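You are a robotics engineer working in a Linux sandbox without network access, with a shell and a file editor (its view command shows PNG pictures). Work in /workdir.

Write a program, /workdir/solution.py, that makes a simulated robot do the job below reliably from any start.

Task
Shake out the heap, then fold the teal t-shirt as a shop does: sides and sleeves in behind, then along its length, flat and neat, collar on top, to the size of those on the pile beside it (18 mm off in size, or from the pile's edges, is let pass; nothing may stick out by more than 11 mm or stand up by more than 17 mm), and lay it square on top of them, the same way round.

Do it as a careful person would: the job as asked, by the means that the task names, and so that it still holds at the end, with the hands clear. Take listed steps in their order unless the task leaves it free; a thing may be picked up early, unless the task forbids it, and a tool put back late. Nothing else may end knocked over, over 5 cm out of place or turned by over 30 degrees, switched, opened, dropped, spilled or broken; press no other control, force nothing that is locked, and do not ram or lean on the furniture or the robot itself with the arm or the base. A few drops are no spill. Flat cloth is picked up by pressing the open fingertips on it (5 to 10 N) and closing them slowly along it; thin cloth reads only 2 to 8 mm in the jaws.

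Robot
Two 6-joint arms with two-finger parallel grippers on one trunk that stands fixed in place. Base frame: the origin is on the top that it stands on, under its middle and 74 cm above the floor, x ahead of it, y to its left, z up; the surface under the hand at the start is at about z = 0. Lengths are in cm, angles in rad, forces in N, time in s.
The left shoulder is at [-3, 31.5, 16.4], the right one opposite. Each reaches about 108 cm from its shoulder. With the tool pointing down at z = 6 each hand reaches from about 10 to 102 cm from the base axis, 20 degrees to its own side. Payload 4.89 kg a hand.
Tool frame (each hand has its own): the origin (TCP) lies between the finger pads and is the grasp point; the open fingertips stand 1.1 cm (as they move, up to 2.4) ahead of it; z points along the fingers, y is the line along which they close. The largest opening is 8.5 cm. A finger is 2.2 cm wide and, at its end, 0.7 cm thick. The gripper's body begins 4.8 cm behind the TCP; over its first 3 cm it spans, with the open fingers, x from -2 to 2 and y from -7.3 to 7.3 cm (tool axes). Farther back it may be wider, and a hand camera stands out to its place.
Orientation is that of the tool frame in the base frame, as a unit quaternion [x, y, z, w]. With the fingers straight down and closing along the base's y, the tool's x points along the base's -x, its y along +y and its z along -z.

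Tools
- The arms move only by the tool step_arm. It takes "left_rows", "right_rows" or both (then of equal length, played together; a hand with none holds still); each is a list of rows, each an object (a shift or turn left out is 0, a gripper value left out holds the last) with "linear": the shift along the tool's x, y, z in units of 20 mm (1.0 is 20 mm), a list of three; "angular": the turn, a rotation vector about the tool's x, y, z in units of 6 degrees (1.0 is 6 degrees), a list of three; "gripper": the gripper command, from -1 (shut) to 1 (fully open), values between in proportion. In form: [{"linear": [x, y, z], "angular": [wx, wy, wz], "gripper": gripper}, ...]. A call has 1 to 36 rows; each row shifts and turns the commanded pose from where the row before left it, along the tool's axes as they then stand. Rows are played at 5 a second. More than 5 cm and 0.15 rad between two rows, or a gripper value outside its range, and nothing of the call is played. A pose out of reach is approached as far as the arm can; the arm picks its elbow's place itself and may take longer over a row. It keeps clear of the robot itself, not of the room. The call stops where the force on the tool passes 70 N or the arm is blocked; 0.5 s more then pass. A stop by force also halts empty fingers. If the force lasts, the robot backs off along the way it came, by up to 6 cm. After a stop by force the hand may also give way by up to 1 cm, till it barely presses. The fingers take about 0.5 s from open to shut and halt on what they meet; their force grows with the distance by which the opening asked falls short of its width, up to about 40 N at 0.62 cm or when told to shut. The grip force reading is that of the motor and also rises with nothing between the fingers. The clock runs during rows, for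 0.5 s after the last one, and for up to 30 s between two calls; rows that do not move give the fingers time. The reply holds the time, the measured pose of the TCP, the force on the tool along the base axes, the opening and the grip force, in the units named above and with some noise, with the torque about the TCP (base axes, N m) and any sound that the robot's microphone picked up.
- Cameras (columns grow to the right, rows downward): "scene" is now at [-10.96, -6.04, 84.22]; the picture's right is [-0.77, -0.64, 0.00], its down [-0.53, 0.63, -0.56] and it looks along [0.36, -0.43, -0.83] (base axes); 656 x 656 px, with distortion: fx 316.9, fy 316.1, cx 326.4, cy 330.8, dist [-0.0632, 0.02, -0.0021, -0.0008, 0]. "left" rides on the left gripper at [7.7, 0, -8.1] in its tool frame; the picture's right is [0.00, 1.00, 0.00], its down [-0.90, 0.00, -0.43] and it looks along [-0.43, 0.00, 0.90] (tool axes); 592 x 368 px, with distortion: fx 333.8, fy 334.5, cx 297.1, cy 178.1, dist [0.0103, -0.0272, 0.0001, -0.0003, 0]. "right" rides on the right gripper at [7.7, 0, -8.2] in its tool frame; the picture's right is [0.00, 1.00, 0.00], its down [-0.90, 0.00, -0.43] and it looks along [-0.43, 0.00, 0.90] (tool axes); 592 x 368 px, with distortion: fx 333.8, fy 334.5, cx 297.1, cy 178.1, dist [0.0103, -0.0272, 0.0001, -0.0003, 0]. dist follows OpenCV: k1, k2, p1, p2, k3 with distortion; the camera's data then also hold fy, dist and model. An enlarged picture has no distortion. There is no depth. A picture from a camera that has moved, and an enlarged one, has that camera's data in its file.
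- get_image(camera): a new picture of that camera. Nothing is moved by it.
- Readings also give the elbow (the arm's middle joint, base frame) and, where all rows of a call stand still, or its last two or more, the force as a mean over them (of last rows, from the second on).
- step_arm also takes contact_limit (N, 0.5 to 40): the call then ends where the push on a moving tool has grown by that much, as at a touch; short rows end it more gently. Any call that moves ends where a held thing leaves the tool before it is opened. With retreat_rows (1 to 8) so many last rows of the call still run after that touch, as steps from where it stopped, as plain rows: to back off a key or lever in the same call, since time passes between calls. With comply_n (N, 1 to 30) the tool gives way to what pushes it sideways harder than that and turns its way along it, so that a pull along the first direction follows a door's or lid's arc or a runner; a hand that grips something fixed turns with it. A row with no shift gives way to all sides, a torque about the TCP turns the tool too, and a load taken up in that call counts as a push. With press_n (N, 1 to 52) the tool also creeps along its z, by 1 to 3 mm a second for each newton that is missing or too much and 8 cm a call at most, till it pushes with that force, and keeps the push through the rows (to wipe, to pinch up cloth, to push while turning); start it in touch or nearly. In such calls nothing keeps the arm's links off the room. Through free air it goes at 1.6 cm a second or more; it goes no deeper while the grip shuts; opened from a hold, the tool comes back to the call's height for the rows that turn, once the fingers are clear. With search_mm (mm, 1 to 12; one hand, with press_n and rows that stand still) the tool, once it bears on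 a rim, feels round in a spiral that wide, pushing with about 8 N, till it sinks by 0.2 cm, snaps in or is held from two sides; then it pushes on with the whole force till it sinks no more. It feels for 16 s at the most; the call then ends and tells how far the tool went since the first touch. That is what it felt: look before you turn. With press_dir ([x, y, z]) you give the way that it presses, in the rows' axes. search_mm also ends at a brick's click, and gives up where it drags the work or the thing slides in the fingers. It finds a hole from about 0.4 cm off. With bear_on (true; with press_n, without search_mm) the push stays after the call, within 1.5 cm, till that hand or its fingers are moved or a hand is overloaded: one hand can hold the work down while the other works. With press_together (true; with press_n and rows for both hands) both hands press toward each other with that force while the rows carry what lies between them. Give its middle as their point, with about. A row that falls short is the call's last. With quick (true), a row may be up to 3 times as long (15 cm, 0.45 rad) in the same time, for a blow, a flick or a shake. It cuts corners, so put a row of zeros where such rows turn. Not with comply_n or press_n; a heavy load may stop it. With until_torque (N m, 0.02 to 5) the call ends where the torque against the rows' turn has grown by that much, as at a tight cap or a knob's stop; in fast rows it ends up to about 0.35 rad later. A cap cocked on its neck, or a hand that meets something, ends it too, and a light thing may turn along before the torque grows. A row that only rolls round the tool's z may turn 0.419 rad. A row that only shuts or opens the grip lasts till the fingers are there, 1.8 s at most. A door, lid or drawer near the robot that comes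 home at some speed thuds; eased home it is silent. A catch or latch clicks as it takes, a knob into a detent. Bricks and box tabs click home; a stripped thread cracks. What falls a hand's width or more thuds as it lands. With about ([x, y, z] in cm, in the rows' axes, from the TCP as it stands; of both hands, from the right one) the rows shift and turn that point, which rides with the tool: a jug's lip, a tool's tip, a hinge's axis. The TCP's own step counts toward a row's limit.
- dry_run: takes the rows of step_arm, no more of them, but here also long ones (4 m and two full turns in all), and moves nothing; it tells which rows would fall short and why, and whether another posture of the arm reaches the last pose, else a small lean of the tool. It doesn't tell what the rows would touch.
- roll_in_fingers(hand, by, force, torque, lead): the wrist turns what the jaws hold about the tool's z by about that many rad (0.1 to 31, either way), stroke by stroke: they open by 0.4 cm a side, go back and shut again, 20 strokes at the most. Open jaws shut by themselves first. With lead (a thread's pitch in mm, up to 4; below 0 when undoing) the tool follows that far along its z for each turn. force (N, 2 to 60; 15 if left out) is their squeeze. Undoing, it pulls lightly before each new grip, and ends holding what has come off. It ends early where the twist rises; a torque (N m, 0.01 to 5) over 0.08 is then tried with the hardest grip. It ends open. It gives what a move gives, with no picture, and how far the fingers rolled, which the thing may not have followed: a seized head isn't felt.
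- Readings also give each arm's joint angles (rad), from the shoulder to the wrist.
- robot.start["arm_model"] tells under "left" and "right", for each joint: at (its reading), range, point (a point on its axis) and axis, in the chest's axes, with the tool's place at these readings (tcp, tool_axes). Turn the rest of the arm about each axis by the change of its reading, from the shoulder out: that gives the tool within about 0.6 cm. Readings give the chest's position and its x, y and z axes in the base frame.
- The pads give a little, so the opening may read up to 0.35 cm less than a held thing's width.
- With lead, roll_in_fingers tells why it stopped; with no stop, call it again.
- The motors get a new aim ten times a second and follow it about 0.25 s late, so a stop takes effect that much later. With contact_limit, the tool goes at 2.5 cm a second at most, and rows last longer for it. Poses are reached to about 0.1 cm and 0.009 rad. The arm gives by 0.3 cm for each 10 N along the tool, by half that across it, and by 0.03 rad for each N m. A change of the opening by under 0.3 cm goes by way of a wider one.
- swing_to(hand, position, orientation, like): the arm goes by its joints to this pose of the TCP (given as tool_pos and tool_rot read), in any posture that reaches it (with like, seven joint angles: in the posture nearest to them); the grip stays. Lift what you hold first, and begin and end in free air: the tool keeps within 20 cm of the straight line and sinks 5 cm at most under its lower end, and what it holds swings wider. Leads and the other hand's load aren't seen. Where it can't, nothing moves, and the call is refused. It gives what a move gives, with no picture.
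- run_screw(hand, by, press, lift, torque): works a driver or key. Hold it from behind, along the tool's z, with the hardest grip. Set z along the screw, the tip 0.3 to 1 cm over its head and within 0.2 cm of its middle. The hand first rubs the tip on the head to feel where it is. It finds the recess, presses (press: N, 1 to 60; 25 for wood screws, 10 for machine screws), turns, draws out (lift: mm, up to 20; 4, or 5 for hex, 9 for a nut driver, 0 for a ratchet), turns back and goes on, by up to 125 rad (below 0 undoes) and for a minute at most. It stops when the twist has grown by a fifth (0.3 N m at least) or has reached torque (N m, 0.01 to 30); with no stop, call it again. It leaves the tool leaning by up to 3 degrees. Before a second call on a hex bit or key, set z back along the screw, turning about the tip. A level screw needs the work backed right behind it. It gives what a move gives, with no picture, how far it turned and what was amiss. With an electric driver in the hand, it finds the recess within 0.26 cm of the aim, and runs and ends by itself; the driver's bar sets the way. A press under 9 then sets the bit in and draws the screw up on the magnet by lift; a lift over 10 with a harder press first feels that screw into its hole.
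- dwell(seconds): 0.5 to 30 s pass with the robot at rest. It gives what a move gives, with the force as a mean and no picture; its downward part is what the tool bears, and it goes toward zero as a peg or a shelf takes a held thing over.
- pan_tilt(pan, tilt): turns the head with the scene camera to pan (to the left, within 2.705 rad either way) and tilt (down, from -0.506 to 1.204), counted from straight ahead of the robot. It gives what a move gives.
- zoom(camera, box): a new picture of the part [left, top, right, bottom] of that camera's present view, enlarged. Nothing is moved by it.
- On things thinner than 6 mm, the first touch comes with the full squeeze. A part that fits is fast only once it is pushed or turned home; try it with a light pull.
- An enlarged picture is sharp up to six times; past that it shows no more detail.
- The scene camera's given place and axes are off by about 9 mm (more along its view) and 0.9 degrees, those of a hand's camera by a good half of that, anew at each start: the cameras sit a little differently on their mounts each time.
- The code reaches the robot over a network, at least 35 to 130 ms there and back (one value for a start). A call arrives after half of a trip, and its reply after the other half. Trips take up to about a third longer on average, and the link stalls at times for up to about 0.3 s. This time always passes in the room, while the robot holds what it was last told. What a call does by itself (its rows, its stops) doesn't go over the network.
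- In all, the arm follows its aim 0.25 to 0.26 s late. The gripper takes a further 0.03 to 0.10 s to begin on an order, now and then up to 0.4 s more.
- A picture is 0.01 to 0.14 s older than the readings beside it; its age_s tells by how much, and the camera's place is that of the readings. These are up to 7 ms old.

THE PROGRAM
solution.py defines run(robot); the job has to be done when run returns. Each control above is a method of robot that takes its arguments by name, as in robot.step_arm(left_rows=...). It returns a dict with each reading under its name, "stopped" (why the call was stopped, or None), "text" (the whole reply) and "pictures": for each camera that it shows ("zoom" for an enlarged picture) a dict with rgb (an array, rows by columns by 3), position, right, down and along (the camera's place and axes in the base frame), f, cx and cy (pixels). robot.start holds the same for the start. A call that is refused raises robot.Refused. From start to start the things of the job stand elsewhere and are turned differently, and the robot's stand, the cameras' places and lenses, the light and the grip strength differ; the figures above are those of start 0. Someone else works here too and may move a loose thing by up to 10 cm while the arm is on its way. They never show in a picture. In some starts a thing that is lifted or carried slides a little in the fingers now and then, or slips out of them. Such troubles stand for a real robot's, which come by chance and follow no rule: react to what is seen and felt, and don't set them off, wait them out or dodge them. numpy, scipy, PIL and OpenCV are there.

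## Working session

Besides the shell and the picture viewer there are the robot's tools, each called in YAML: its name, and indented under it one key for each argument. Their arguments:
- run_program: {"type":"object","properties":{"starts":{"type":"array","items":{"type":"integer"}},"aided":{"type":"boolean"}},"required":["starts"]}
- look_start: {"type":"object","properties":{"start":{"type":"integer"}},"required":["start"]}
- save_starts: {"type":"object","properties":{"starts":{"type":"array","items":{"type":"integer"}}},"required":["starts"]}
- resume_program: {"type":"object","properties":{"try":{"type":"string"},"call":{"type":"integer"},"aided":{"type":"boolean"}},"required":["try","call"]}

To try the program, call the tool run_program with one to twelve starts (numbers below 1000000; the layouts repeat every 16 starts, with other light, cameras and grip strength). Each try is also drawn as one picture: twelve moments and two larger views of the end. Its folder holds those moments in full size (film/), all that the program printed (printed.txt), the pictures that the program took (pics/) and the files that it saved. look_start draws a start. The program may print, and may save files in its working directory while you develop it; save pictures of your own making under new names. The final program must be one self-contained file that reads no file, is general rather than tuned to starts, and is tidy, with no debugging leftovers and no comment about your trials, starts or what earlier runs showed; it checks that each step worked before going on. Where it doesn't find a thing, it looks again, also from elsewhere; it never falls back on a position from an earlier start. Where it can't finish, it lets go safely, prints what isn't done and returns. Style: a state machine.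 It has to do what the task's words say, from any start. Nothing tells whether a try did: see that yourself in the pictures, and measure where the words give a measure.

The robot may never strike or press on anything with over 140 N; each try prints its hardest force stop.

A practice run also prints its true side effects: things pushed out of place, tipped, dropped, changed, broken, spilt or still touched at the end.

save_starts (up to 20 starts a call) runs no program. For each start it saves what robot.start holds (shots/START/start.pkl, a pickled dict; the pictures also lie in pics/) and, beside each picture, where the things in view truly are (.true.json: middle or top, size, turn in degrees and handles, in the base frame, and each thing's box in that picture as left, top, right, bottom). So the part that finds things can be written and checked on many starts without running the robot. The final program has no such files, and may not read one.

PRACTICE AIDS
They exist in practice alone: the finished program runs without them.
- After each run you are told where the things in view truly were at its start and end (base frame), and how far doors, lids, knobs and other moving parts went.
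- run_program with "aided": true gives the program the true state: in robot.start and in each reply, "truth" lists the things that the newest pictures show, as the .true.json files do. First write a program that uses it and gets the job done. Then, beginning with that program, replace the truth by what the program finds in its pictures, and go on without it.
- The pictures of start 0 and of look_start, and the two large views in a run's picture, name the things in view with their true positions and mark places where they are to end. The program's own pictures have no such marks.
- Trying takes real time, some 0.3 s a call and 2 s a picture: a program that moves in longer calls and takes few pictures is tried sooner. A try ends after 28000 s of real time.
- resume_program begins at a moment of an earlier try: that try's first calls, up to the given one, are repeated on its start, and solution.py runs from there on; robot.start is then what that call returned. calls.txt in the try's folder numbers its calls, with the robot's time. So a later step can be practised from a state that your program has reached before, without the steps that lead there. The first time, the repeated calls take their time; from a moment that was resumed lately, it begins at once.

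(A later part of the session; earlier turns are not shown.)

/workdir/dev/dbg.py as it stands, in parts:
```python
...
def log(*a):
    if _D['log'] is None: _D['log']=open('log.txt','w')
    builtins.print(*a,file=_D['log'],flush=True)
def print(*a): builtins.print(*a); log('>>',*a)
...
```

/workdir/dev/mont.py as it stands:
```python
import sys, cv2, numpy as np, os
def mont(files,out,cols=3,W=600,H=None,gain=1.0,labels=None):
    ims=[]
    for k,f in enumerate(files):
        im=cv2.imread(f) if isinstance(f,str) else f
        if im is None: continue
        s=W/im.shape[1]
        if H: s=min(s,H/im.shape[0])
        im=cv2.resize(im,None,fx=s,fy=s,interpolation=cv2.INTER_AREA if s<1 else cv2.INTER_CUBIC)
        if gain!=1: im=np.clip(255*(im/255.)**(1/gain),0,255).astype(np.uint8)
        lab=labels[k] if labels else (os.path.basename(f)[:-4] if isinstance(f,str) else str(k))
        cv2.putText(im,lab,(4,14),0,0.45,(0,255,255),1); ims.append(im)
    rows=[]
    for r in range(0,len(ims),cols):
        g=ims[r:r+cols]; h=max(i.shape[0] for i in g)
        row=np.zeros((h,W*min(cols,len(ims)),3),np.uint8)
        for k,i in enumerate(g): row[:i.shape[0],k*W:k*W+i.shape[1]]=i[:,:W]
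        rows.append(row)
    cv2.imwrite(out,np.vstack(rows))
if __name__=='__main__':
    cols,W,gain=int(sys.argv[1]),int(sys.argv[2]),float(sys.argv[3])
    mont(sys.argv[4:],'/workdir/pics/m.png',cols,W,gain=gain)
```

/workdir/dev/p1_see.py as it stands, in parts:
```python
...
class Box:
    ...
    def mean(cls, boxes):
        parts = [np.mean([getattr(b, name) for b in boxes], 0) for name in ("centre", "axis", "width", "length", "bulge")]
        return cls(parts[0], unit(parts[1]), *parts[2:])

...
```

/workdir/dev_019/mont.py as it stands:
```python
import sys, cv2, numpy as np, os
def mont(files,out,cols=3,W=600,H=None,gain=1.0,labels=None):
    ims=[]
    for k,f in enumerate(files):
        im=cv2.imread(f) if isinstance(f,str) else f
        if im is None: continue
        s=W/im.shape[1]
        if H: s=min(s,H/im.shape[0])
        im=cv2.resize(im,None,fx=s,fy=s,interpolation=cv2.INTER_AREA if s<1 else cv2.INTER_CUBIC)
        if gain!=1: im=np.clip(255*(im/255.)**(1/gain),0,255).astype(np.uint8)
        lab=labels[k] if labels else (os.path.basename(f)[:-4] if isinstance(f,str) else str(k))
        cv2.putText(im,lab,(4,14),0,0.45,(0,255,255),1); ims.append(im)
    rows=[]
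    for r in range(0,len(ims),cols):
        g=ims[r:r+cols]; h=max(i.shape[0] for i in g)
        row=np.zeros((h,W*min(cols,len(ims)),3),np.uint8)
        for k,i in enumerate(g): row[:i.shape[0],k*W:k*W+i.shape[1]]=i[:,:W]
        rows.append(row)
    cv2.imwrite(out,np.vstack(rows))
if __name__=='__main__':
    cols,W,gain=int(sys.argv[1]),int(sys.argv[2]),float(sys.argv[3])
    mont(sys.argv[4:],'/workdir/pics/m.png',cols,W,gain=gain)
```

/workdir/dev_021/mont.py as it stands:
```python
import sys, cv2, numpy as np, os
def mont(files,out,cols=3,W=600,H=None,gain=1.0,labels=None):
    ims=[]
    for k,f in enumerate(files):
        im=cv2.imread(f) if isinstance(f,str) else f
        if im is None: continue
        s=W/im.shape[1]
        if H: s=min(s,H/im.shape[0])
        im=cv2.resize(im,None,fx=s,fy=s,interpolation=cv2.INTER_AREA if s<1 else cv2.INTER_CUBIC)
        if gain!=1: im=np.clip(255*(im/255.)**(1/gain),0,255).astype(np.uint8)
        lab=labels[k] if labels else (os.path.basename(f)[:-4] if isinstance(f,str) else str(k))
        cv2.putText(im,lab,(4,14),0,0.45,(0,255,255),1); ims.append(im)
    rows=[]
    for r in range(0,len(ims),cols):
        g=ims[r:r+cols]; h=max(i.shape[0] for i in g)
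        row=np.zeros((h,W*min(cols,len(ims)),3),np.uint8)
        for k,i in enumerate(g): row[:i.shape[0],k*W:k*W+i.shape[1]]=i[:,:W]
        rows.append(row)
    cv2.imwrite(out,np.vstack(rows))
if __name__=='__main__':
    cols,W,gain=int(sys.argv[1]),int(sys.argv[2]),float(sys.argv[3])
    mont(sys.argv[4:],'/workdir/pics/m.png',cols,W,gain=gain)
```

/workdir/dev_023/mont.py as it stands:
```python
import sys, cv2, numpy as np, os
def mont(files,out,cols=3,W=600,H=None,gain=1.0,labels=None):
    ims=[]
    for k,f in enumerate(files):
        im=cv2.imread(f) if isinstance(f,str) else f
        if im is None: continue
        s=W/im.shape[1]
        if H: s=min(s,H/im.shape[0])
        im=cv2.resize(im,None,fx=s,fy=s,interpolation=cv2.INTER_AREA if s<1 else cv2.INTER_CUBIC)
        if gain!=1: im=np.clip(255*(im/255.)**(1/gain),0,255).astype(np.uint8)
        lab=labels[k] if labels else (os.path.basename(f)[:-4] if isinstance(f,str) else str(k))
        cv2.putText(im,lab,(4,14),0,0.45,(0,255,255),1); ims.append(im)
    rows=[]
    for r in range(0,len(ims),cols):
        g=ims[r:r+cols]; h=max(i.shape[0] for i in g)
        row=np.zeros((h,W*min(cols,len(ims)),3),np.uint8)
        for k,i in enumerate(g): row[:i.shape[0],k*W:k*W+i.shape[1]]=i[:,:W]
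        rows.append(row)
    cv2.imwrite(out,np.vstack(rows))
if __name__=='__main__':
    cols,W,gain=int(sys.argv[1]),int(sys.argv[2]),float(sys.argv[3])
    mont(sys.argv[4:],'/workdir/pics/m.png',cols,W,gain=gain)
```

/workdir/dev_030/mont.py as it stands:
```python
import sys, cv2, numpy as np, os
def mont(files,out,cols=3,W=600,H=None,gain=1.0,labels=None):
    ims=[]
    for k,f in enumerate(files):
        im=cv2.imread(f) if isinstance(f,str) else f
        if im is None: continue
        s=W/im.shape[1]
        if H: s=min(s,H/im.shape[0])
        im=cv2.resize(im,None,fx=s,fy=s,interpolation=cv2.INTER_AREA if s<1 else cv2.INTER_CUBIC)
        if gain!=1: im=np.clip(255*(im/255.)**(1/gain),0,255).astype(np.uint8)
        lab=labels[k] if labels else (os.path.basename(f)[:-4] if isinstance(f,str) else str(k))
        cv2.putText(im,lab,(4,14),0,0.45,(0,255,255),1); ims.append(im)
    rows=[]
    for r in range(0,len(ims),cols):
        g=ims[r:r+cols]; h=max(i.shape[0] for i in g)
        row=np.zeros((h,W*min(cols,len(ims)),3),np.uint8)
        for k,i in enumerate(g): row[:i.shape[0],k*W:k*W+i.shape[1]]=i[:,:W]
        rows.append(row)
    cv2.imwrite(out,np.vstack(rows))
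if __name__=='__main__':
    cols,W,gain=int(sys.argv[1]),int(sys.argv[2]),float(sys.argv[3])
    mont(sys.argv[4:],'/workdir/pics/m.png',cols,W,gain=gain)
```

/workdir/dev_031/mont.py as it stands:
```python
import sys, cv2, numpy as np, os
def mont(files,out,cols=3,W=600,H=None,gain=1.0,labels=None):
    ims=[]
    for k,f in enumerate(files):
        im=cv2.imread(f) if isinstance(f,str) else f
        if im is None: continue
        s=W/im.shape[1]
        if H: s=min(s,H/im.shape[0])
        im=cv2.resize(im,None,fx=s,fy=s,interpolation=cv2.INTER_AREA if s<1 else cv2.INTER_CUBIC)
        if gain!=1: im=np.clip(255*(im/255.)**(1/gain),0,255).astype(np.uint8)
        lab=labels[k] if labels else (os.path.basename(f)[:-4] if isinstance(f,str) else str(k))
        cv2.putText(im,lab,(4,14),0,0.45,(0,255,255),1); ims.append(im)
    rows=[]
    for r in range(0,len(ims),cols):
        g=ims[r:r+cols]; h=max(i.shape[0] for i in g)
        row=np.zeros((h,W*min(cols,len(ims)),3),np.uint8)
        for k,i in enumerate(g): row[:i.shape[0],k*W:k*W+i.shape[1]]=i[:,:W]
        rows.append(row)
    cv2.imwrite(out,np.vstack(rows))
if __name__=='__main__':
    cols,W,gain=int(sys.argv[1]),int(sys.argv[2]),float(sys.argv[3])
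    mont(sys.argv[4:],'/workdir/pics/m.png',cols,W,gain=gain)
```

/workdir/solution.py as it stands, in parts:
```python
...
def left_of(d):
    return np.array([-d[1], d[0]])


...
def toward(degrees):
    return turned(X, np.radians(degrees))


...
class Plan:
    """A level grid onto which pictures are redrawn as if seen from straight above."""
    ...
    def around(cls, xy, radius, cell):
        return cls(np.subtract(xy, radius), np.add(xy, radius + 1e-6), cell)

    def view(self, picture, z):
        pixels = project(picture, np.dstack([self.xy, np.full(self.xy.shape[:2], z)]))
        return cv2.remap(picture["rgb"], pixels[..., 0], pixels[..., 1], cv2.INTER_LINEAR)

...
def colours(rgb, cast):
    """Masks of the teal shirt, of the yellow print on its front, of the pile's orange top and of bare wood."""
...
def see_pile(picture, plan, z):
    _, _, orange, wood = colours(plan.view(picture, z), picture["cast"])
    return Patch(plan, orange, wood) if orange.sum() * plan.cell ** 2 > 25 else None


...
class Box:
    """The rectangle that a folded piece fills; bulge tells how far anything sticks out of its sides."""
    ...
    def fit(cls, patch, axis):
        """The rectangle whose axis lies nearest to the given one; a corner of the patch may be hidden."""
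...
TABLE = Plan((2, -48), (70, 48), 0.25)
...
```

View /workdir/pics/m.png

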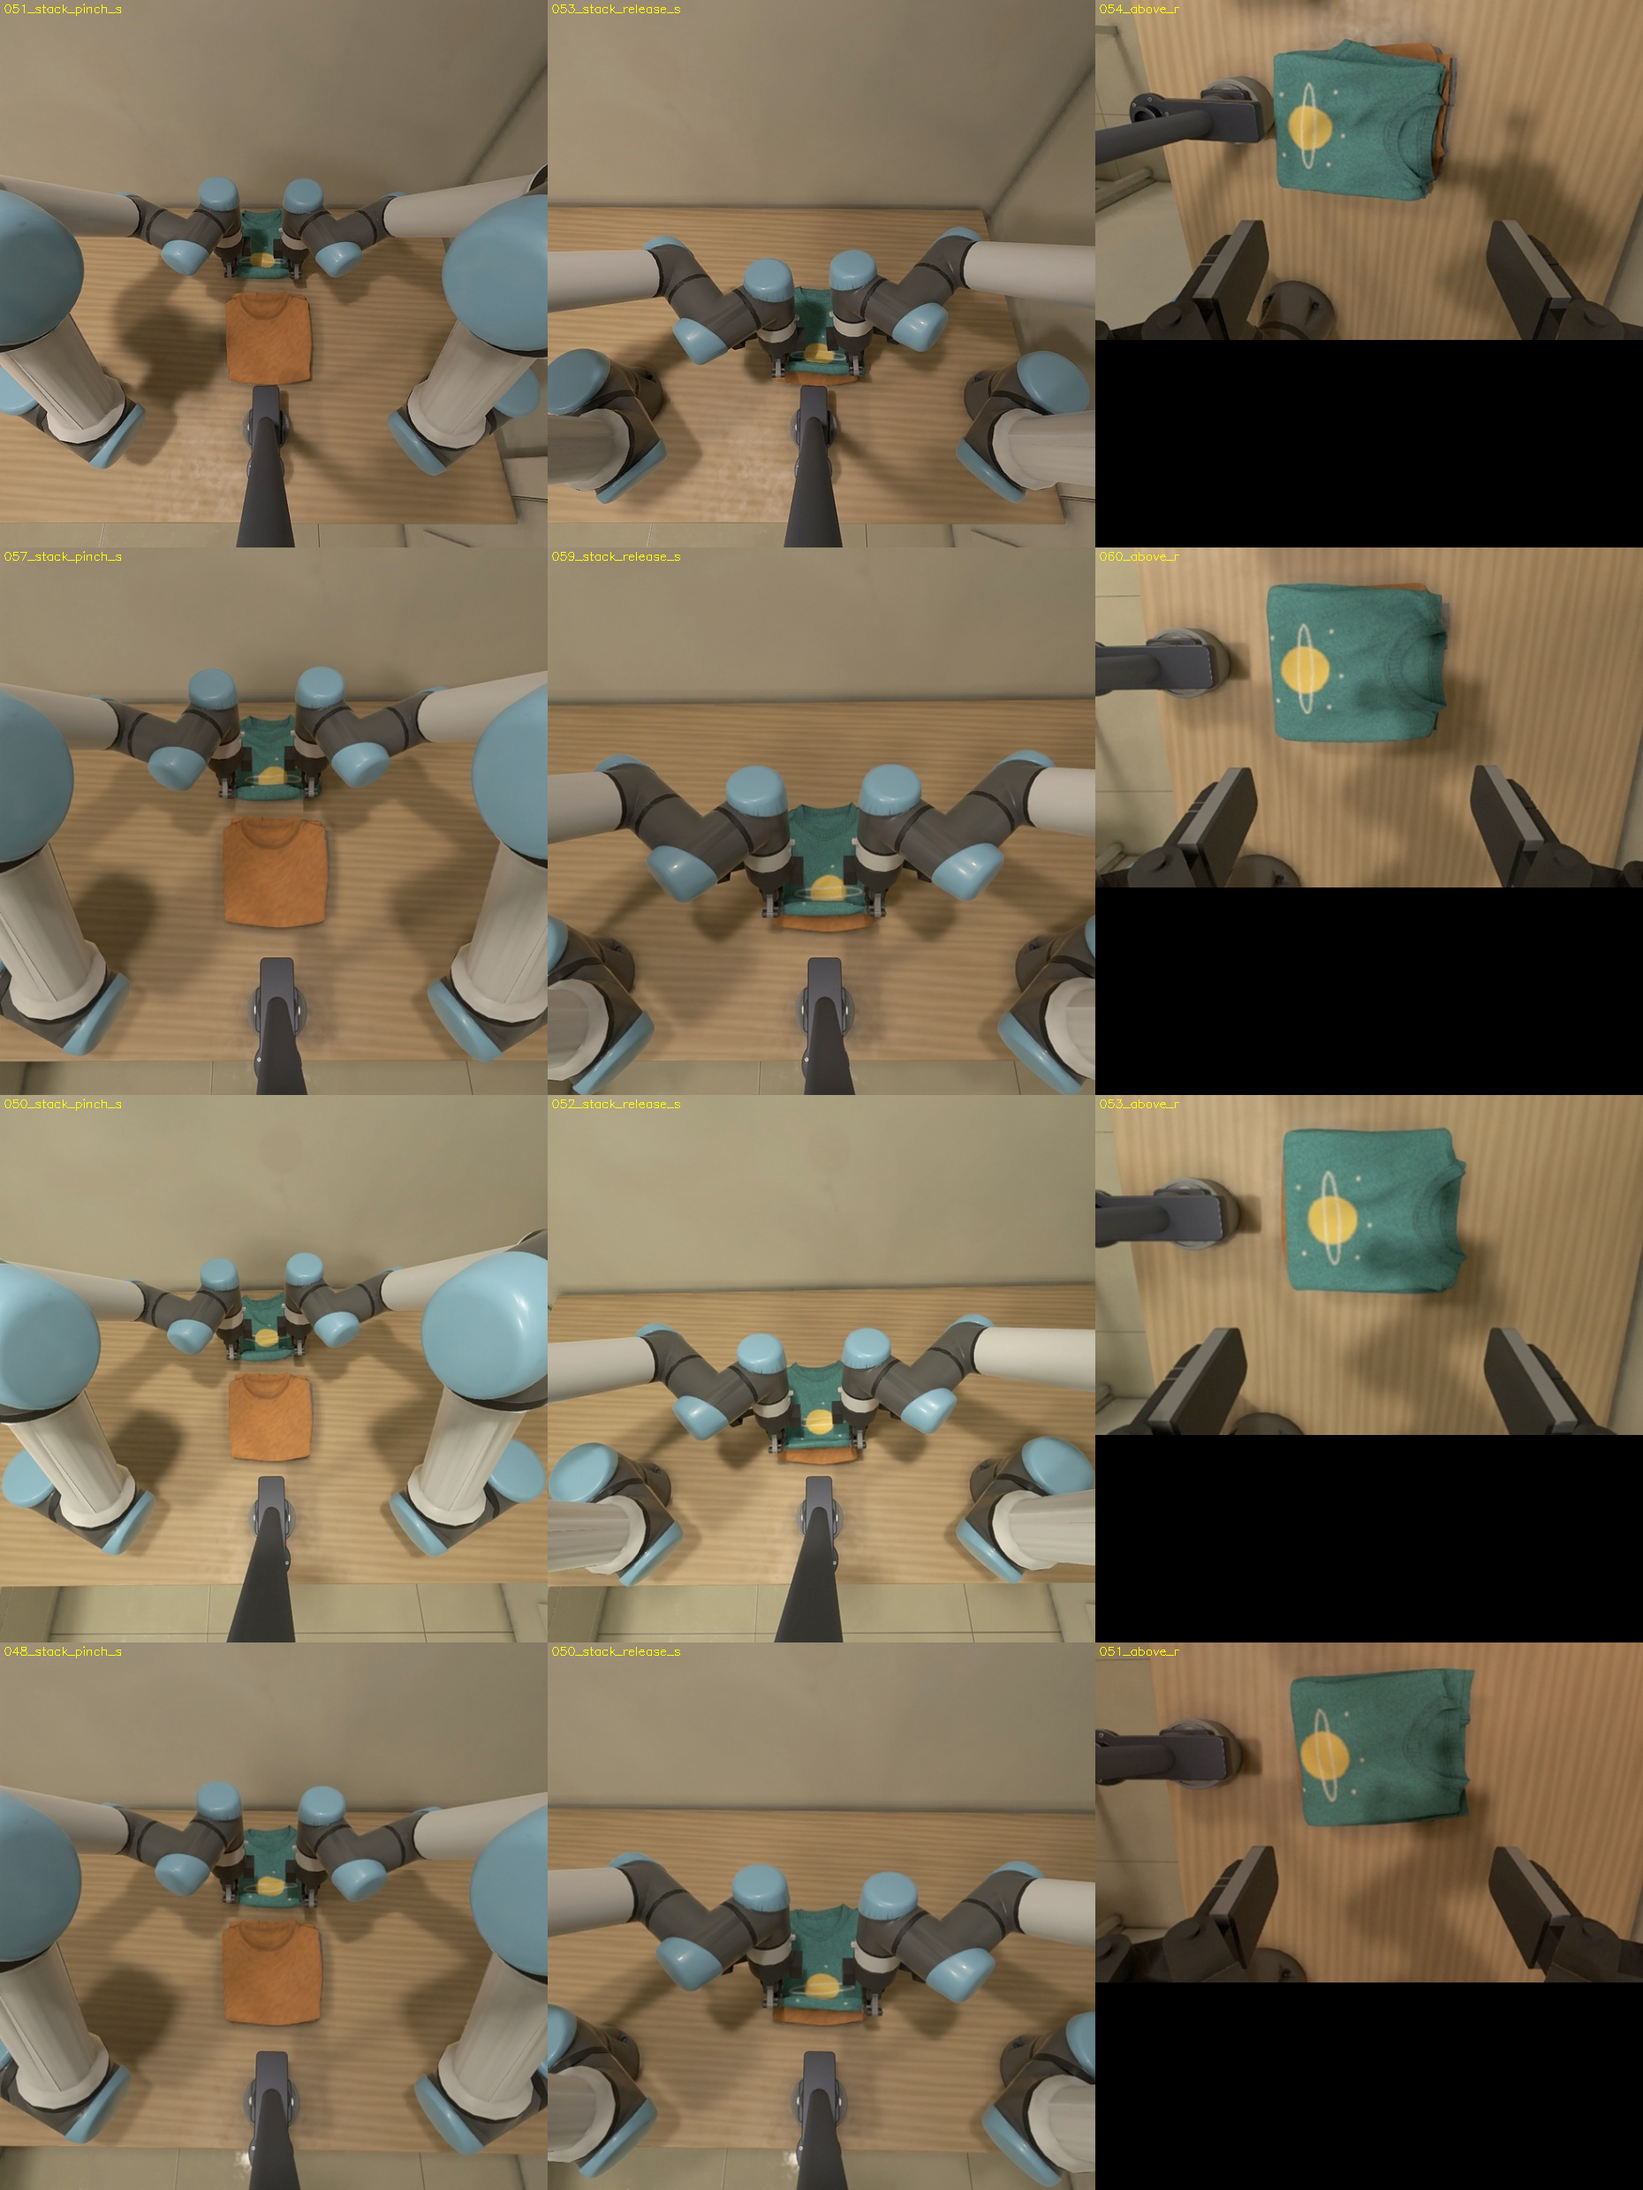

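```bash
cd /workdir && cat > dev/t12.py <<'E'
import re,sys,glob,numpy as np
np.set_printoptions(precision=1,suppress=True,sign=' ',floatmode='fixed')
def box(l):
    m=re.search(r'([\d.]+) x ([\d.]+) at \(([-\d.]+), ([-\d.]+)\) heading ([-\d]+)',l); return np.array(list(map(float,m.groups())))
def hands(l):
    return np.array([list(map(float,re.match(r' ?(\S+) (\S+) (\S+) F (\S+) (\S+) (\S+)',p).groups())) for p in l.split('|')[1:]])
def tr(l): return np.array(eval(re.search(r'\[[^]]*\]',l).group()))[:2]
def rot(v,a): a=np.radians(a); return np.array([[np.cos(a),-np.sin(a)],[np.sin(a),np.cos(a)]])@v
for d in sorted(sum((glob.glob('runs/%s_*'%r) for r in sys.argv[1:]),[])):
    L=open(d+'/log.txt').read().split('\n')
    for i in [k for k,l in enumerate(L) if re.match(r'>> \d+ s: stack$',l)]:
        B,A=L[:i][::-1],L[i:]
        f=lambda S,k:next((l for l in S if k in l),None)
        if not f(A,'on the pile:'): continue
        piece,pile,top=box(f(B,'folded shirt:')),box(f(B,'>>   pile:')),box(f(A,'on the pile:'))
        j=next(k for k,l in enumerate(A) if 'stack<run' in l); h0=hands(f(A[:j][::-1],'pinch<stack')); h1=hands(f(A,'release<stack'))
        a=lambda h:np.degrees(np.arctan2(*(h[0,:2]-h[1,:2])[::-1]))
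        sw=a(h1)-a(h0); pred=h1[:,:2].mean(0)+rot(piece[2:4]-h0[:,:2].mean(0),sw)
        s=''
        if f(B,'T measure folded orang'):
            p0,p1=tr(f(B,'T measure folded orang')),tr(f(A,'T measure folded orang')); s='pile moved %s true off %s'%(p1-p0,top[2:4]-pile[2:4]-(p1-p0))
        print(d[5:].replace('start','').ljust(8),'plan off',pred-pile[2:4],'resid',top[2:4]-pred,'dL %.1f dW %.1f dA %d'%(top[1]-piece[1],top[0]-piece[0],top[4]-pile[4]),'Fz',h1[:,5],s)
E
python3 dev/t12.py 031 032
```

```text
031_171  plan off [ 0.6  0.1] resid [-0.1 -0.8] dL 1.2 dW 0.6 dA -6 Fz [ 2.8  5.8] pile moved [-0.1  0.0] true off [ 0.6 -0.7]
031_76   plan off [ 0.0  0.5] resid [-0.9 -0.2] dL -0.4 dW 1.0 dA 0 Fz [ 7.3  1.3] pile moved [ 0.0  0.0] true off [-0.9  0.3]
031_77   plan off [ 0.2  0.0] resid [-0.5 -0.0] dL 0.6 dW 0.5 dA 0 Fz [ 1.0  2.4] pile moved [-0.5  0.1] true off [ 0.2 -0.1]
031_78   plan off [-0.0  0.1] resid [-0.3 -0.4] dL 0.8 dW 0.2 dA -2 Fz [ 3.0  2.3] pile moved [-0.4  0.0] true off [ 0.1 -0.3]
031_79   plan off [ 0.3  0.0] resid [ 1.2  0.3] dL 1.6 dW 0.2 dA 1 Fz [ 4.4  2.2] pile moved [-0.2  0.1] true off [ 1.7  0.2]
031_80   plan off [ 0.3 -0.0] resid [ 0.1  0.2] dL 0.0 dW 0.8 dA 3 Fz [ 2.7  2.3] pile moved [-0.6  0.0] true off [ 1.0  0.2]
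031_81   plan off [-0.7 -0.1] resid [ 0.4 -0.6] dL -0.3 dW 0.1 dA -2 Fz [ 2.1  1.1] pile moved [-0.1  0.0] true off [-0.2 -0.7]
031_82   plan off [-0.2  0.1] resid [ 0.3 -0.1] dL 0.7 dW 0.8 dA 0 Fz [ 2.2  2.5] pile moved [ 0.0  0.0] true off [ 0.1  0.0]
031_83   plan off [-0.1 -0.0] resid [ 0.9 -0.4] dL 1.4 dW 0.1 dA -4 Fz [ 6.8  2.3] pile moved [-0.1 -0.1] true off [ 0.9 -0.3]
031_84   plan off [-0.6 -0.4] resid [ 0.3 -0.3] dL 0.6 dW 0.8 dA -1 Fz [ 0.3  6.1] pile moved [-0.2  0.0] true off [-0.1 -0.7]
032_186  plan off [-0.7 -0.3] resid [-1.3 -0.5] dL 0.1 dW 0.6 dA -4 Fz [ 3.2  3.0] pile moved [-0.9 -0.1] true off [-1.1 -0.7]
032_187  plan off [ 0.1 -0.4] resid [ 0.7  0.3] dL 1.1 dW 0.2 dA 4 Fz [ 5.3  1.3] pile moved [ 0.0  0.0] true off [ 0.8 -0.1]
032_86   plan off [ 0.1 -0.3] resid [-0.7 -0.5] dL -0.4 dW 0.2 dA -2 Fz [ 3.0  2.2] pile moved [ 0.0  0.0] true off [-0.6 -0.8]
032_87   plan off [-0.2  0.1] resid [-0.1 -0.2] dL 0.6 dW 0.6 dA 0 Fz [ 7.2  0.8] pile moved [-0.5 -0.1] true off [ 0.2  0.0]
032_88   plan off [-0.5 -0.6] resid [-0.6 -0.4] dL 0.1 dW 0.8 dA -2 Fz [ 2.1  1.8] pile moved [-0.8 -0.1] true off [-0.3 -0.9]
032_89   plan off [-0.1  0.3] resid [ 0.6  0.4] dL 1.3 dW 1.4 dA 2 Fz [ 1.7  2.9] pile moved [ 0.0  0.0] true off [ 0.5  0.7]
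032_92   plan off [ 0.1 -0.0] resid [ 0.0  0.3] dL 0.4 dW 0.5 dA 2 Fz [ 4.0  5.9] pile moved [ 0.0 -0.1] true off [ 0.1  0.4]
032_93   plan off [ 0.1 -0.1] resid [-0.2  0.2] dL 0.1 dW 0.4 dA 1 Fz [ 1.6  3.3] pile moved [-0.2  0.0] true off [ 0.1  0.1]
032_94   plan off [-0.5 -0.1] resid [-0.1  0.3] dL 0.8 dW 0.7 dA 2 Fz [ 1.7  3.1] pile moved [ 0.0  0.0] true off [-0.6  0.2]
032_97   plan off [ 0.6  0.3] resid [ 0.4 -0.6] dL -0.6 dW 0.7 dA -2 Fz [ 1.2  4.2] pile moved [-0.7  0.1] true off [ 1.7 -0.4]
032_99   plan off [ 0.4  0.0] resid [ 0.6  0.4] dL 0.2 dW 0.5 dA 2 Fz [ 3.4  0.9] pile moved [ 0.0  0.0] true off [ 1.0  0.4]
```

```bash
cd /workdir && cat > dev/t13.py <<'E'
import re,sys,glob,pickle,os,numpy as np
sys.path.insert(0,'/workdir'); os.chdir('/tmp')
from solution import *
import builtins; print=builtins.print
np.set_printoptions(precision=1,suppress=True,sign=' ',floatmode='fixed')
def box(l):
    m=re.search(r'([\d.]+) x ([\d.]+) at \(([-\d.]+), ([-\d.]+)\) heading ([-\d]+)',l); return np.array(list(map(float,m.groups())))
def tr(l): return np.array(eval(re.search(r'\[[^]]*\]',l).group()))[:2]
R=[]
for d in sorted(sum((glob.glob('/workdir/runs/%s_*'%r) for r in sys.argv[1:]),[])):
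    L=open(d+'/log.txt').read().split('\n')
    for i in [k for k,l in enumerate(L) if re.match(r'>> \d+ s: stack$',l)]:
        B,A=L[:i][::-1],L[i:]
        f=lambda S,k:next((l for l in S if k in l),None)
        if not f(A,'on the pile:'): continue
        piece,pile,top=box(f(B,'folded shirt:')),box(f(B,'>>   pile:')),box(f(A,'on the pile:'))
        p0,p1=tr(f(B,'T measure folded orang')),tr(f(A,'T measure folded orang'))
        ref=pickle.load(open(sorted(glob.glob(d+'/*overview_s.pkl'))[-1],'rb'))
        load=lambda k:dict(ref,rgb=cv2.imread(d+'/'+f(A,k).split()[1]+'.jpg')[...,::-1].copy())
        before,rel=load('overview_s'),load('stack_release')
        pb=Box.fit(see_pile(before,TABLE,3.1),X); ax=toward(pile[4])
        def ends(p,k,z,half):
            plan=Plan.around(pb.centre,22,0.15); m=colours(plan.view(p,z),p['cast'])[k]
            o=plan.xy[m]-pb.centre; al,ac=o@ax,o@left_of(ax); al=al[abs(ac)<half]; return al.min(),al.max()
        on0=ends(before,2,3.1,6)[0]; on1=ends(rel,2,3.1,6)[0]; tn,tf=ends(rel,0,5.3,6)
        off=(top[2:4]-pile[2:4])@ax; far,near=off+(top[1]-pile[1])/2,off-(top[1]-pile[1])/2
        R.append((tn,tf,near,far,on1-on0,(p1-p0)[0],pb.length))
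        print(d[14:].replace('start','').ljust(8),'pile L %.1f'%pb.length,'shift seen %.1f true %.1f'%(on1-on0,(p1-p0)[0]),'| near seen %.1f final %.1f | far seen %.1f final %.1f'%(tn+pb.length/2,near,tf-pb.length/2,far))
R=np.array(R); tn,tf,near,far,s,st,Lp=R.T
print('near',(near-tn-Lp/2).mean(),(near-tn-Lp/2).std(),near.std(),'far',(far-tf+Lp/2).mean(),(far-tf+Lp/2).std(),far.std(),'shift',(st-s).mean(),(st-s).std())
c=(near+far)/2; e=c-(tn+tf)/2; print('centre',c.std(),e.mean(),e.std(),'true',(c-st).std(),(e-st+s).mean(),(e-st+s).std())
E
python3 dev/t13.py 031 032
```

```text
Traceback (most recent call last):
  File "/workdir/dev/t13.py", line 18, in <module>
    ref=pickle.load(open(sorted(glob.glob(d+'/*overview_s.pkl'))[-1],'rb'))
                         ~~~~~~~~~~~~~~~~~~~~~~~~~~~~~~~~~~~~~~~^^^^
IndexError: list index out of range
```

```bash
cd /workdir && for d in runs/03[12]_*; do echo -n "${d#runs/} $(ls $d/*.pkl 2>/dev/null | wc -l)/$(ls $d/*_s.pkl 2>/dev/null | wc -l)/$(ls $d/*.jpg 2>/dev/null| wc -l); "; done; echo; du -sh /workdir; ls runs/032_start88 | grep -v 'jpg\|pkl'; ls shots | head -30 | tr '\n' ' '; ls runs/017_start13/001_flat_s.pkl runs/007_start13/01_start.pkl
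```

```text
031_start107 33/3/54; 031_start170 68/14/76; 031_start171 48/2/77; 031_start76 58/14/72; 031_start77 55/11/70; 031_start78 55/10/69; 031_start79 57/15/70; 031_start80 61/15/76; 031_start81 59/13/76; 031_start82 45/11/52; 031_start83 61/15/75; 031_start84 58/12/68; 032_start186 59/15/85; 032_start187 39/6/50; 032_start86 56/13/69; 032_start87 44/8/54; 032_start88 71/21/88; 032_start89 56/11/69; 032_start92 71/19/86; 032_start93 51/10/61; 032_start94 57/14/67; 032_start96 44/9/69; 032_start97 51/10/62; 032_start99 49/10/58; 
4.3G	/workdir
calls.txt
film.png
log.txt
printed.txt
solution.py
0 1 10 11 12 13 14 15 2 3 4 5 6 7 8 9 runs/007_start13/01_start.pkl
runs/017_start13/001_flat_s.pkl
```

```bash
cd /workdir && python3 - <<'E'
s=open('dev/t13.py').read()
s=s.replace("""        ref=pickle.load(open(sorted(glob.glob(d+'/*overview_s.pkl'))[-1],'rb'))""","""        C=glob.glob(d+'/*overview_s.pkl')+glob.glob(d+'/*inspect_s.pkl')
        if not C: continue
        ref=pickle.load(open(C[0],'rb'))""")
open('dev/t13.py','w').write(s)
E
python3 dev/t13.py 031 032
```

```text
031_171  pile L 23.5 shift seen -0.2 true -0.1 | near seen 2.0 final 0.0 | far seen 1.1 final 0.8
031_76   pile L 23.9 shift seen 0.0 true 0.0 | near seen 2.4 final -1.1 | far seen 1.6 final -0.8
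031_77   pile L 23.2 shift seen -0.9 true -0.5 | near seen 2.3 final -0.3 | far seen 1.5 final -0.2
031_78   pile L 23.0 shift seen -0.3 true -0.4 | near seen 2.9 final -0.3 | far seen 2.0 final -0.2
031_79   pile L 23.5 shift seen -0.2 true -0.2 | near seen 3.3 final 0.9 | far seen 1.6 final 2.1
031_80   pile L 23.7 shift seen -0.6 true -0.6 | near seen 2.7 final 0.4 | far seen 2.1 final 0.4
031_81   pile L 23.6 shift seen -0.0 true -0.1 | near seen 1.9 final -0.3 | far seen 1.7 final -0.3
031_82   pile L 24.2 shift seen 0.0 true 0.0 | near seen 2.5 final -0.1 | far seen 1.4 final 0.3
031_83   pile L 23.6 shift seen 0.0 true -0.1 | near seen 2.8 final 0.2 | far seen 1.5 final 1.3
031_84   pile L 23.9 shift seen -0.2 true -0.2 | near seen 2.9 final -0.3 | far seen 0.5 final -0.4
032_186  pile L 23.5 shift seen -0.2 true -0.9 | near seen 1.4 final -1.7 | far seen 0.2 final -2.3
032_187  pile L 23.4 shift seen 0.0 true 0.0 | near seen 2.6 final 0.7 | far seen 2.5 final 1.0
032_86   pile L 23.5 shift seen 0.0 true 0.0 | near seen 2.5 final -0.9 | far seen 1.9 final -0.4
032_87   pile L 23.8 shift seen -0.6 true -0.5 | near seen 1.8 final -0.6 | far seen 0.8 final -0.1
032_88   pile L 23.8 shift seen -0.8 true -0.8 | near seen 1.7 final -1.4 | far seen 1.4 final -0.9
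032_89   pile L 23.2 shift seen -0.0 true 0.0 | near seen 2.6 final 0.2 | far seen 1.7 final 0.9
032_92   pile L 23.5 shift seen -0.0 true 0.0 | near seen 3.1 final 0.0 | far seen 2.1 final 0.2
032_93   pile L 23.8 shift seen -0.2 true -0.2 | near seen 1.7 final -0.3 | far seen 2.0 final 0.1
032_94   pile L 23.6 shift seen 0.0 true 0.0 | near seen 2.1 final -0.6 | far seen 1.9 final -0.7
032_97   pile L 23.2 shift seen -0.8 true -0.7 | near seen 2.3 final 0.9 | far seen 2.1 final 1.0
032_99   pile L 23.5 shift seen 0.0 true 0.0 | near seen 2.1 final 1.1 | far seen 2.1 final 1.0
near -2.5315622509819073 0.614228115417074 0.7196259179053535 far -1.4585215750522014 0.8249191999739475 0.9320857318598237 shift -0.017166301578812878 0.17524163372340731
centre 0.8065144101451318 -1.9950419130170538 0.6094404562017756 true 0.7494154076219778 -1.9778756114382412 0.5855462524165473
```

```bash
cd /workdir && python3 - <<'E'
s=open('dev/t13.py').read()
s=s.replace("        off=(top","""        H=glob.glob(d+'/*spread_s.pkl')+glob.glob(d+'/*stack_stack_s.pkl')
        mid=np.nan
        if H:
            ref=pickle.load(open(H[0],'rb')); mid=ends(load('stack_stack'),2,3.1,6)[0]-on0
        print(d[14:],'mid %.1f'%mid,'end %.1f true %.1f'%(on1-on0,(p1-p0)[0]),'gap %.1f'%((piece[2]-piece[1]/2)-(pile[2]+pile[1]/2))); continue
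        off=(top""")
s=s[:s.index("R=np.array(R)")]
open('/tmp/t14.py','w').write(s)
E
python3 /tmp/t14.py 031 032
```

```text
031_start171 mid nan end -0.2 true -0.1 gap 3.0
031_start76 mid nan end 0.0 true 0.0 gap 3.2
031_start77 mid nan end -0.9 true -0.5 gap 3.1
031_start78 mid nan end -0.3 true -0.4 gap 3.6
031_start79 mid nan end -0.2 true -0.2 gap 3.5
031_start80 mid nan end -0.6 true -0.6 gap 3.6
031_start81 mid nan end -0.0 true -0.1 gap 2.8
031_start82 mid nan end 0.0 true 0.0 gap 3.7
031_start83 mid nan end 0.0 true -0.1 gap 3.3
031_start84 mid nan end -0.2 true -0.2 gap 3.2
032_start186 mid nan end -0.2 true -0.9 gap 2.7
032_start187 mid nan end 0.0 true 0.0 gap 2.4
032_start86 mid nan end 0.0 true 0.0 gap 2.9
032_start87 mid nan end -0.6 true -0.5 gap 3.0
032_start88 mid nan end -0.8 true -0.8 gap 3.2
032_start89 mid nan end -0.0 true 0.0 gap 2.9
032_start92 mid nan end -0.0 true 0.0 gap 2.7
032_start93 mid nan end -0.2 true -0.2 gap 3.3
032_start94 mid nan end 0.0 true 0.0 gap 3.4
032_start97 mid nan end -0.8 true -0.7 gap 2.8
032_start99 mid nan end 0.0 true 0.0 gap 3.2
```

```bash
cd /workdir && awk '/>> 327 s: pick_up/,/>> 357 s/' runs/032_start88/log.txt | cut -c1-250 | head -60
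```

```text
>> 327 s: pick_up
#208 park<pick_up t 327.6 r3019 | 46.0 20.1 42.0 F -0.2 0.0 0.5 o8.51 g0 | 46.0 -20.0 41.9 F -0.7 0.3 0.0 o8.52 g0
   pic 065_views_s #209
#210 park<pick_up t 329.6 r3022 | 50.0 29.8 29.5 F -0.3 -0.3 -0.8 o8.51 g0 | 46.1 -20.0 41.7 F 0.4 0.0 -0.4 o8.52 g0
#211 picture_from_above<close_look t 331.0 r3024 | 27.2 -2.6 29.9 F 0.6 -0.1 -0.9 o8.52 g0
   pic 066_above_r #212
#213 reachable<can_pinch t 331.0 r3026 | 50.0 29.8 29.5 F 0.3 -0.4 -0.7 o8.51 g0 | 27.2 -2.6 29.9 F 0.6 -0.1 -0.9 o8.52 g0
    ! every row is in reach
#214 locate<pinch t 332.9 r3027 | 36.6 8.9 24.3 F 1.0 -0.1 0.2 o8.51 g0
   pic 067_aim_l #215
  - aim left [-0.6  0.2] 0.14
#216 pinch<take_one t 334.9 r3040 | 34.4 8.7 5.2 F -0.3 -0.1 -0.2 o5.04 g0
#217 pinch<take_one t 337.0 r3079 | 33.4 7.5 4.8 F 2.6 2.5 10.6 o0.43 g25
    ! left hand out of reach, approached as far as the arm can: row 5 (row 5: the arm would meet the robot's body; short by 0.7 cm and 0.0 rad)
>> 337 s: shake_out
#218 shake<shake_out t 337.9 r3092 | 33.3 7.5 4.9 F 1.3 0.6 4.5 o0.43 g25 | 27.2 -2.5 29.9 F 0.0 0.0 0.9 o8.52 g0
    ! left hand out of reach, approached as far as the arm can: row 1 (row 1: the arm would meet the other arm; short by 4.2 cm and 0.0 rad)
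>>   setback: a hand did not get where it was sent
>> 338 s: recover
#219 let_go<recover t 340.6 r3122 | 33.4 7.6 10.8 F 0.3 0.4 0.1 o4.01 g0 | 26.8 -2.5 35.7 F -0.1 0.2 -0.4 o8.52 g0
#220 park<let_go t 341.4 r3122 | 33.4 7.6 12.2 F 0.2 0.7 0.9 o4.01 g0
    ! left hand out of reach, approached as far as the arm can: row 1 (row 1: the arm would meet the other arm; short by 5.5 cm and 0.0 rad)
#221 park<let_go t 342.6 r3123 | 46.1 -19.7 42.0 F 0.4 0.1 -0.1 o8.52 g0
#222 park<let_go t 344.2 r3124 | 46.5 19.4 42.3 F -1.2 0.1 0.0 o8.5 g0 | 46.0 -19.9 42.1 F -0.6 0.0 0.9 o8.52 g0
>> 344 s: inspect
   pic 068_inspect_s #223
>> 344 s: pick_up
#224 park<pick_up t 345.3 r3127 | 46.0 19.8 42.2 F -0.2 0.5 0.1 o8.5 g0 | 46.0 -20.0 42.1 F 0.6 0.4 -0.1 o8.52 g0
   pic 069_views_s #225
#226 park<pick_up t 346.5 r3130 | 49.8 30.0 29.8 F 1.2 -1.1 0.6 o8.5 g0 | 46.0 -20.0 42.1 F -0.4 -0.4 -0.8 o8.52 g0
#227 picture_from_above<close_look t 347.9 r3131 | 27.3 -2.3 30.0 F -0.5 0.0 0.5 o8.52 g0
   pic 070_above_r #228
#229 reachable<can_pinch t 347.9 r3133 | 49.8 30.1 29.7 F -0.1 -0.1 -0.4 o8.5 g0 | 27.3 -2.3 30.0 F -0.5 0.0 0.5 o8.52 g0
    ! left hand would fall short: row 4, 5 (row 4: the arm would meet the other arm; short by 4.0 cm and 0.0 rad; another posture of the arm reaches the last pose)
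#230 reachable<can_pinch t 347.9 r3133 | 49.8 30.1 29.7 F -0.1 -0.1 -0.4 o8.5 g0 | 27.3 -2.3 30.0 F -0.5 0.0 0.5 o8.52 g0
    ! left hand would fall short: row 4, 5 (row 4: the arm would meet the other arm; short by 4.0 cm and 0.0 rad; no clear posture reaches the last pose from here; it does with the tool turned by [-0.227, 0.14, 0.0] rad about 
#231 reachable<can_pinch t 347.9 r3134 | 49.8 30.1 29.7 F -0.1 -0.1 -0.4 o8.5 g0 | 27.3 -2.3 30.0 F -0.5 0.0 0.5 o8.52 g0
    ! left hand would fall short: row 4, 5 (row 4: the arm would meet the other arm; short by 4.3 cm and 0.0 rad; another posture of the arm reaches the last pose)
#232 reachable<can_pinch t 347.9 r3134 | 49.8 30.1 29.7 F -0.1 -0.1 -0.4 o8.5 g0 | 27.3 -2.3 30.0 F -0.5 0.0 0.5 o8.52 g0
    ! left hand would fall short: row 4, 5 (row 4: the arm would meet the other arm; short by 3.8 cm and 0.0 rad; another posture of the arm reaches the last pose)
#233 reachable<can_pinch t 347.9 r3134 | 49.8 30.1 29.7 F -0.1 -0.1 -0.4 o8.5 g0 | 27.3 -2.3 30.0 F -0.5 0.0 0.5 o8.52 g0
    ! left hand would fall short: row 4, 5, 6, 7 (row 4: the arm would meet the other arm; short by 3.7 cm and 0.14 rad; another posture of the arm reaches the last pose)
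>>   setback: no corner of the shirt is in reach
>> 348 s: recover
#234 let_go<recover t 350.5 r3135 | 49.6 30.2 35.8 F -1.1 0.2 -0.3 o8.5 g0 | 27.2 -2.2 36.0 F 0.4 0.4 0.3 o8.52 g0
#235 park<let_go t 351.5 r3136 | 45.7 20.1 42.4 F 0.8 0.0 -0.3 o8.5 g0
#236 park<let_go t 352.9 r3137 | 46.2 -19.7 41.5 F 0.3 0.5 0.5 o8.52 g0
#237 park<let_go t 353.7 r3138 | 46.0 20.0 42.2 F -0.2 -0.5 0.1 o8.5 g0 | 45.9 -20.0 41.8 F -0.2 -0.3 -0.5 o8.52 g0
>> 354 s: inspect
   pic 071_inspect_s #238
>> 354 s: pick_up
#239 park<pick_up t 354.7 r3141 | 46.1 20.0 42.1 F 0.0 0.0 -0.1 o8.5 g0 | 45.9 -20.1 42.0 F 0.6 -0.8 0.2 o8.52 g0
   pic 072_views_s #240
#241 park<pick_up t 356.0 r3144 | 50.5 30.0 29.9 F 0.9 -0.3 0.8 o8.5 g0 | 46.0 -20.1 42.1 F 0.0 -0.4 0.1 o8.52 g0
#242 picture_from_above<close_look t 357.4 r3145 | 27.3 -3.1 29.8 F 0.4 0.0 -0.3 o8.52 g0
   pic 073_above_r #243
#244 reachable<can_pinch t 357.4 r3147 | 50.4 30.1 29.9 F 0.4 0.2 -0.6 o8.5 g0 | 27.3 -3.1 29.8 F 0.4 0.0 -0.3 o8.52 g0
    ! left hand would fall short: row 5 (row 5: the arm would meet the other arm; short by 6.4 cm and 0.0 rad; another posture of the arm reaches the last pose)
#245 reachable<can_pinch t 357.4 r3147 | 50.4 30.1 29.9 F 0.4 0.2 -0.6 o8.5 g0 | 27.3 -3.1 29.8 F 0.4 0.0 -0.3 o8.52 g0
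    ! left hand would fall short: row 4, 5 (row 4: the arm would meet the other arm; short by 0.5 cm and 0.0 rad; another posture of the arm reaches the last pose)
```

```bash
cd /workdir && awk '/>> 349 s: give_up/,0' runs/032_start186/log.txt | cut -c1-230 | tail -22; echo; awk '/>> 263 s: inspect/,/>> 304 s/' runs/032_start96/log.txt | cut -c1-230 | head -32; echo; awk '/>> 211 s/,0' runs/032_start187/log.txt | cut -c1-200
```

```text
#292 picture_from_above<close_look t 356.7 r2915 | 23.0 0.8 31.0 F -0.3 0.6 -0.2 o8.53 g0
   pic 080_above_r #293
   pic 081_views_s #294
#295 side_view<views t 358.9 r2921 | 42.8 -27.1 41.1 F -0.4 0.5 -0.1 o8.53 g0
   pic 082_side_view_r #296
#297 side_view<views t 360.7 r2923 | 42.9 26.1 42.0 F -0.2 0.4 0.3 o8.52 g0
   pic 083_side_view_l #298
#299 views<find t 362.6 r2926 | 42.9 26.1 42.0 F -0.1 -0.1 -0.4 o8.52 g0 | 42.8 -27.1 41.1 F 0.0 -0.1 -0.1 o8.53 g0
   pic 084_views_s #300
#301 views<find t 364.4 r2930 | 42.9 26.1 42.0 F 0.1 0.7 -0.1 o8.52 g0 | 42.8 -27.1 41.1 F 0.5 -0.4 -0.1 o8.53 g0
#302 views<find t 366.2 r2931 | 42.9 26.1 42.0 F -0.1 0.1 -0.6 o8.52 g0 | 42.8 -27.1 41.1 F 0.8 -0.1 -0.1 o8.53 g0
   pic 085_views_s #303
#304 views<find t 368.0 r2935 | 42.9 26.1 42.0 F 0.0 -0.6 -0.8 o8.52 g0 | 42.8 -27.1 41.1 F 0.1 0.1 0.2 o8.53 g0
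#305 drag<slide_pile t 370.3 r2941 | 24.6 4.6 6.1 F 0.3 0.0 -0.1 o8.53 g0
#306 drag<slide_pile t 372.6 r2976 | 24.9 4.5 3.7 F -0.7 0.8 2.3 o8.53 g0
    ! stopped in row 4 (right hand): the force on the tool changed by as much as was asked; the commanded pose now lies on the row's line, as far along as the tool got
#307 drag<slide_pile t 375.0 r3023 | 25.0 4.4 3.3 F 3.0 -1.7 31.9 o8.62 g2
#308 follow<drag t 379.1 r3167 | 32.6 -18.6 2.7 F 1.5 -0.4 1.7 o8.59 g0
    ! stops so far: 1, the hardest at 70 N
    ! stopped in row 18 (right hand): the force on the tool passed its limit at 70 N (the readings are from after the stop); the commanded pose is now the measured one
>>   setback: stopped in row 18 (right hand): the force on the tool passed its limit at 70 N (the readings are from after the stop); the commanded pose is now the measured one
>> Not done: the shirt is not folded and on the pile.

>> 263 s: inspect
   pic 045_inspect_s #162
>>   misfit flat 1.88, folded once 0.73
#163 reachable<can_pinch t 262.6 r3295 | 45.8 20.6 41.6 F -0.1 0.1 -0.4 o8.51 g0 | 45.9 -20.4 42.4 F 0.7 0.3 0.3 o8.51 g0
    ! every row is in reach
#164 locate<pinch t 266.0 r3296 | 19.2 14.7 14.0 F 0.0 0.8 -0.1 o8.51 g0 | 21.7 -13.5 14.0 F 0.6 -0.3 0.1 o8.51 g0
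   pic 046_aim_l #165
  - aim left [0.  0.2] 0.08
   pic 047_aim_r #166
  - aim right [ 0.6 -0.4] 0.07
#167 pinch<take_pair t 268.7 r3307 | 20.0 15.1 0.5 F 0.1 0.2 0.1 o3.65 g0 | 23.0 -14.1 0.2 F 0.7 1.3 0.0 o3.62 g0
#168 pinch<take_pair t 270.5 r3321 | 21.7 15.0 0.3 F -0.4 -2.2 7.3 o0.2 g27 | 24.6 -13.8 0.3 F -0.1 0.5 3.2 o0.24 g26
>> 270 s: spread
#169 spread<run t 273.5 r3346 | 36.4 14.3 57.0 F 0.5 -0.2 -0.7 o0.2 g27 | 36.3 -11.9 56.7 F 0.3 0.6 -0.2 o0.24 g27
#170 spread<run t 275.9 r3359 | 36.1 17.6 57.0 F 0.5 -2.0 -1.2 o0.2 g27 | 36.1 -14.9 56.9 F -0.6 2.6 -1.3 o0.24 g27
    ! stopped in row 9 (left hand): the force on the tool changed by as much as was asked; the commanded pose now lies on the row's line, as far along as the tool got
#171 shake<spread t 279.4 r3380 | 36.2 17.0 57.1 F -0.2 0.1 0.5 o0.2 g26 | 36.0 -13.9 56.8 F -0.3 0.6 -0.3 o0.24 g27
   pic 048_spread_s #172
  - spread hem width 31.62 front True
#173 release<lay_across t 282.6 r3411 | 51.4 13.1 40.7 F -0.4 0.6 0.0 o0.2 g27 | 20.8 13.1 41.2 F 0.4 0.5 -0.5 o0.21 g27
    ! stops so far: 1, the hardest at 70 N
    ! stopped in row 12 (left hand): the force on the tool passed its limit at 70 N (the readings are from after the stop); the commanded pose is now the measured one
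>>   setback: stopped in row 12 (left hand): the force on the tool passed its limit at 70 N (the readings are from after the stop); the commanded pose is now the measured one
>> 283 s: recover
#174 let_go<recover t 286.0 r3436 | 37.7 15.7 4.7 F 0.2 -0.5 -0.5 o0.2 g27 | 37.8 -15.1 5.1 F 0.6 0.8 0.5 o0.24 g27
    ! stops so far: 1, the hardest at 70 N
#175 let_go<recover t 287.8 r3446 | 37.9 15.6 10.8 F 0.6 0.3 0.7 o4.06 g0 | 38.0 -15.2 11.0 F -1.1 0.1 0.0 o4.06 g0
    ! stops so far: 1, the hardest at 70 N
#176 park<let_go t 289.6 r3451 | 46.3 20.0 42.1 F -0.3 0.5 0.4 o8.53 g0
    ! stops so far: 1, the hardest at 70 N
#177 park<let_go t 291.4 r3451 | 46.1 -19.8 42.0 F 0.3 0.3 -0.1 o8.49 g0
    ! stops so far: 1, the hardest at 70 N

>> 211 s: push_aside
#142 push<push_pile t 213.2 r2064 | 25.4 13.9 -0.2 F -1.0 0.3 -0.5 o8.07 g0
#143 push<push_pile t 214.4 r2065 | 25.5 13.9 -0.7 F 1.0 0.3 1.3 o8.07 g0
    ! stopped in row 4 (right hand): the force on the tool changed by as much as was asked; the commanded pose now lies on the row's line, as far along as the tool got
#144 follow<push t 218.0 r2125 | 26.9 -10.1 -0.5 F -0.5 1.8 -0.1 o8.07 g1
#145 push<push_pile t 219.6 r2134 | 27.0 -8.2 13.6 F 0.9 -0.7 0.7 o8.53 g0
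>> 220 s: find_stack
#146 picture_from_above<close_look t 221.5 r2136 | 31.7 -18.5 30.2 F 0.2 -0.5 0.1 o8.53 g0
   pic 048_above_r #147
>>   pile: 21.4 x 23.8 at (26.4, -21.3) heading 3, bulge 0.8
>> 222 s: return_pile
>> 222 s: push_along
#148 push<push_pile t 223.6 r2140 | 42.6 -20.4 -0.0 F 0.3 1.1 -1.7 o8.03 g0
#149 push<push_pile t 225.1 r2140 | 42.8 -20.5 -0.7 F -0.2 -0.7 1.3 o8.03 g0
    ! stopped in row 4 (right hand): the force on the tool changed by as much as was asked; the commanded pose now lies on the row's line, as far along as the tool got
#150 follow<push t 229.1 r2218 | 15.0 -20.0 -0.4 F 0.4 -0.4 0.6 o8.03 g0
#151 push<push_pile t 230.7 r2239 | 16.8 -19.6 13.2 F 0.5 0.1 0.0 o8.52 g0
>> 231 s: find_stack
#152 picture_from_above<close_look t 232.0 r2255 | 11.4 -11.0 29.7 F -0.5 0.3 0.0 o8.52 g0
   pic 049_above_r #153
>>   pile: 21.2 x 24.8 at (2.6, -22.2) heading 9, bulge 0.8
>> 232 s: return_pile
>> 232 s: finish
   pic 050_end_r #154
  T end teal t-shirt [1.8,-21.4,5.5] [[12.2,-10.4,4.5],[-10.1,-13.2,5.8],[-5.7,-33.4,5.4],[15.7,-27.7,4.4]] 8.3
  T end folded orang [2.0,-21.6,3.1] [21.5,24.4,2.1] -85.0 0 [2.1,4.1]
  T end folded grey  [3.2,-21.8,1.0] [21.5,24.4,2.1] -88.0 0 [-0.2,2.2]
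#155 finish<finish t 233.5 r2284 | 21.7 -10.7 35.8 F -0.2 -0.9 -0.4 o8.52 g0
>> Done: the folded shirt lies square on the pile.
```

```bash
cd /workdir && python3 dev/mont.py 5 380 1.3 $(ls runs/032_start96/*inspect_s.jpg) $(ls runs/032_start96/*spread_s.jpg | sed -n 6,7p) $(ls runs/032_start187/*.jpg | tail -3)
```

```text
(no output)
```

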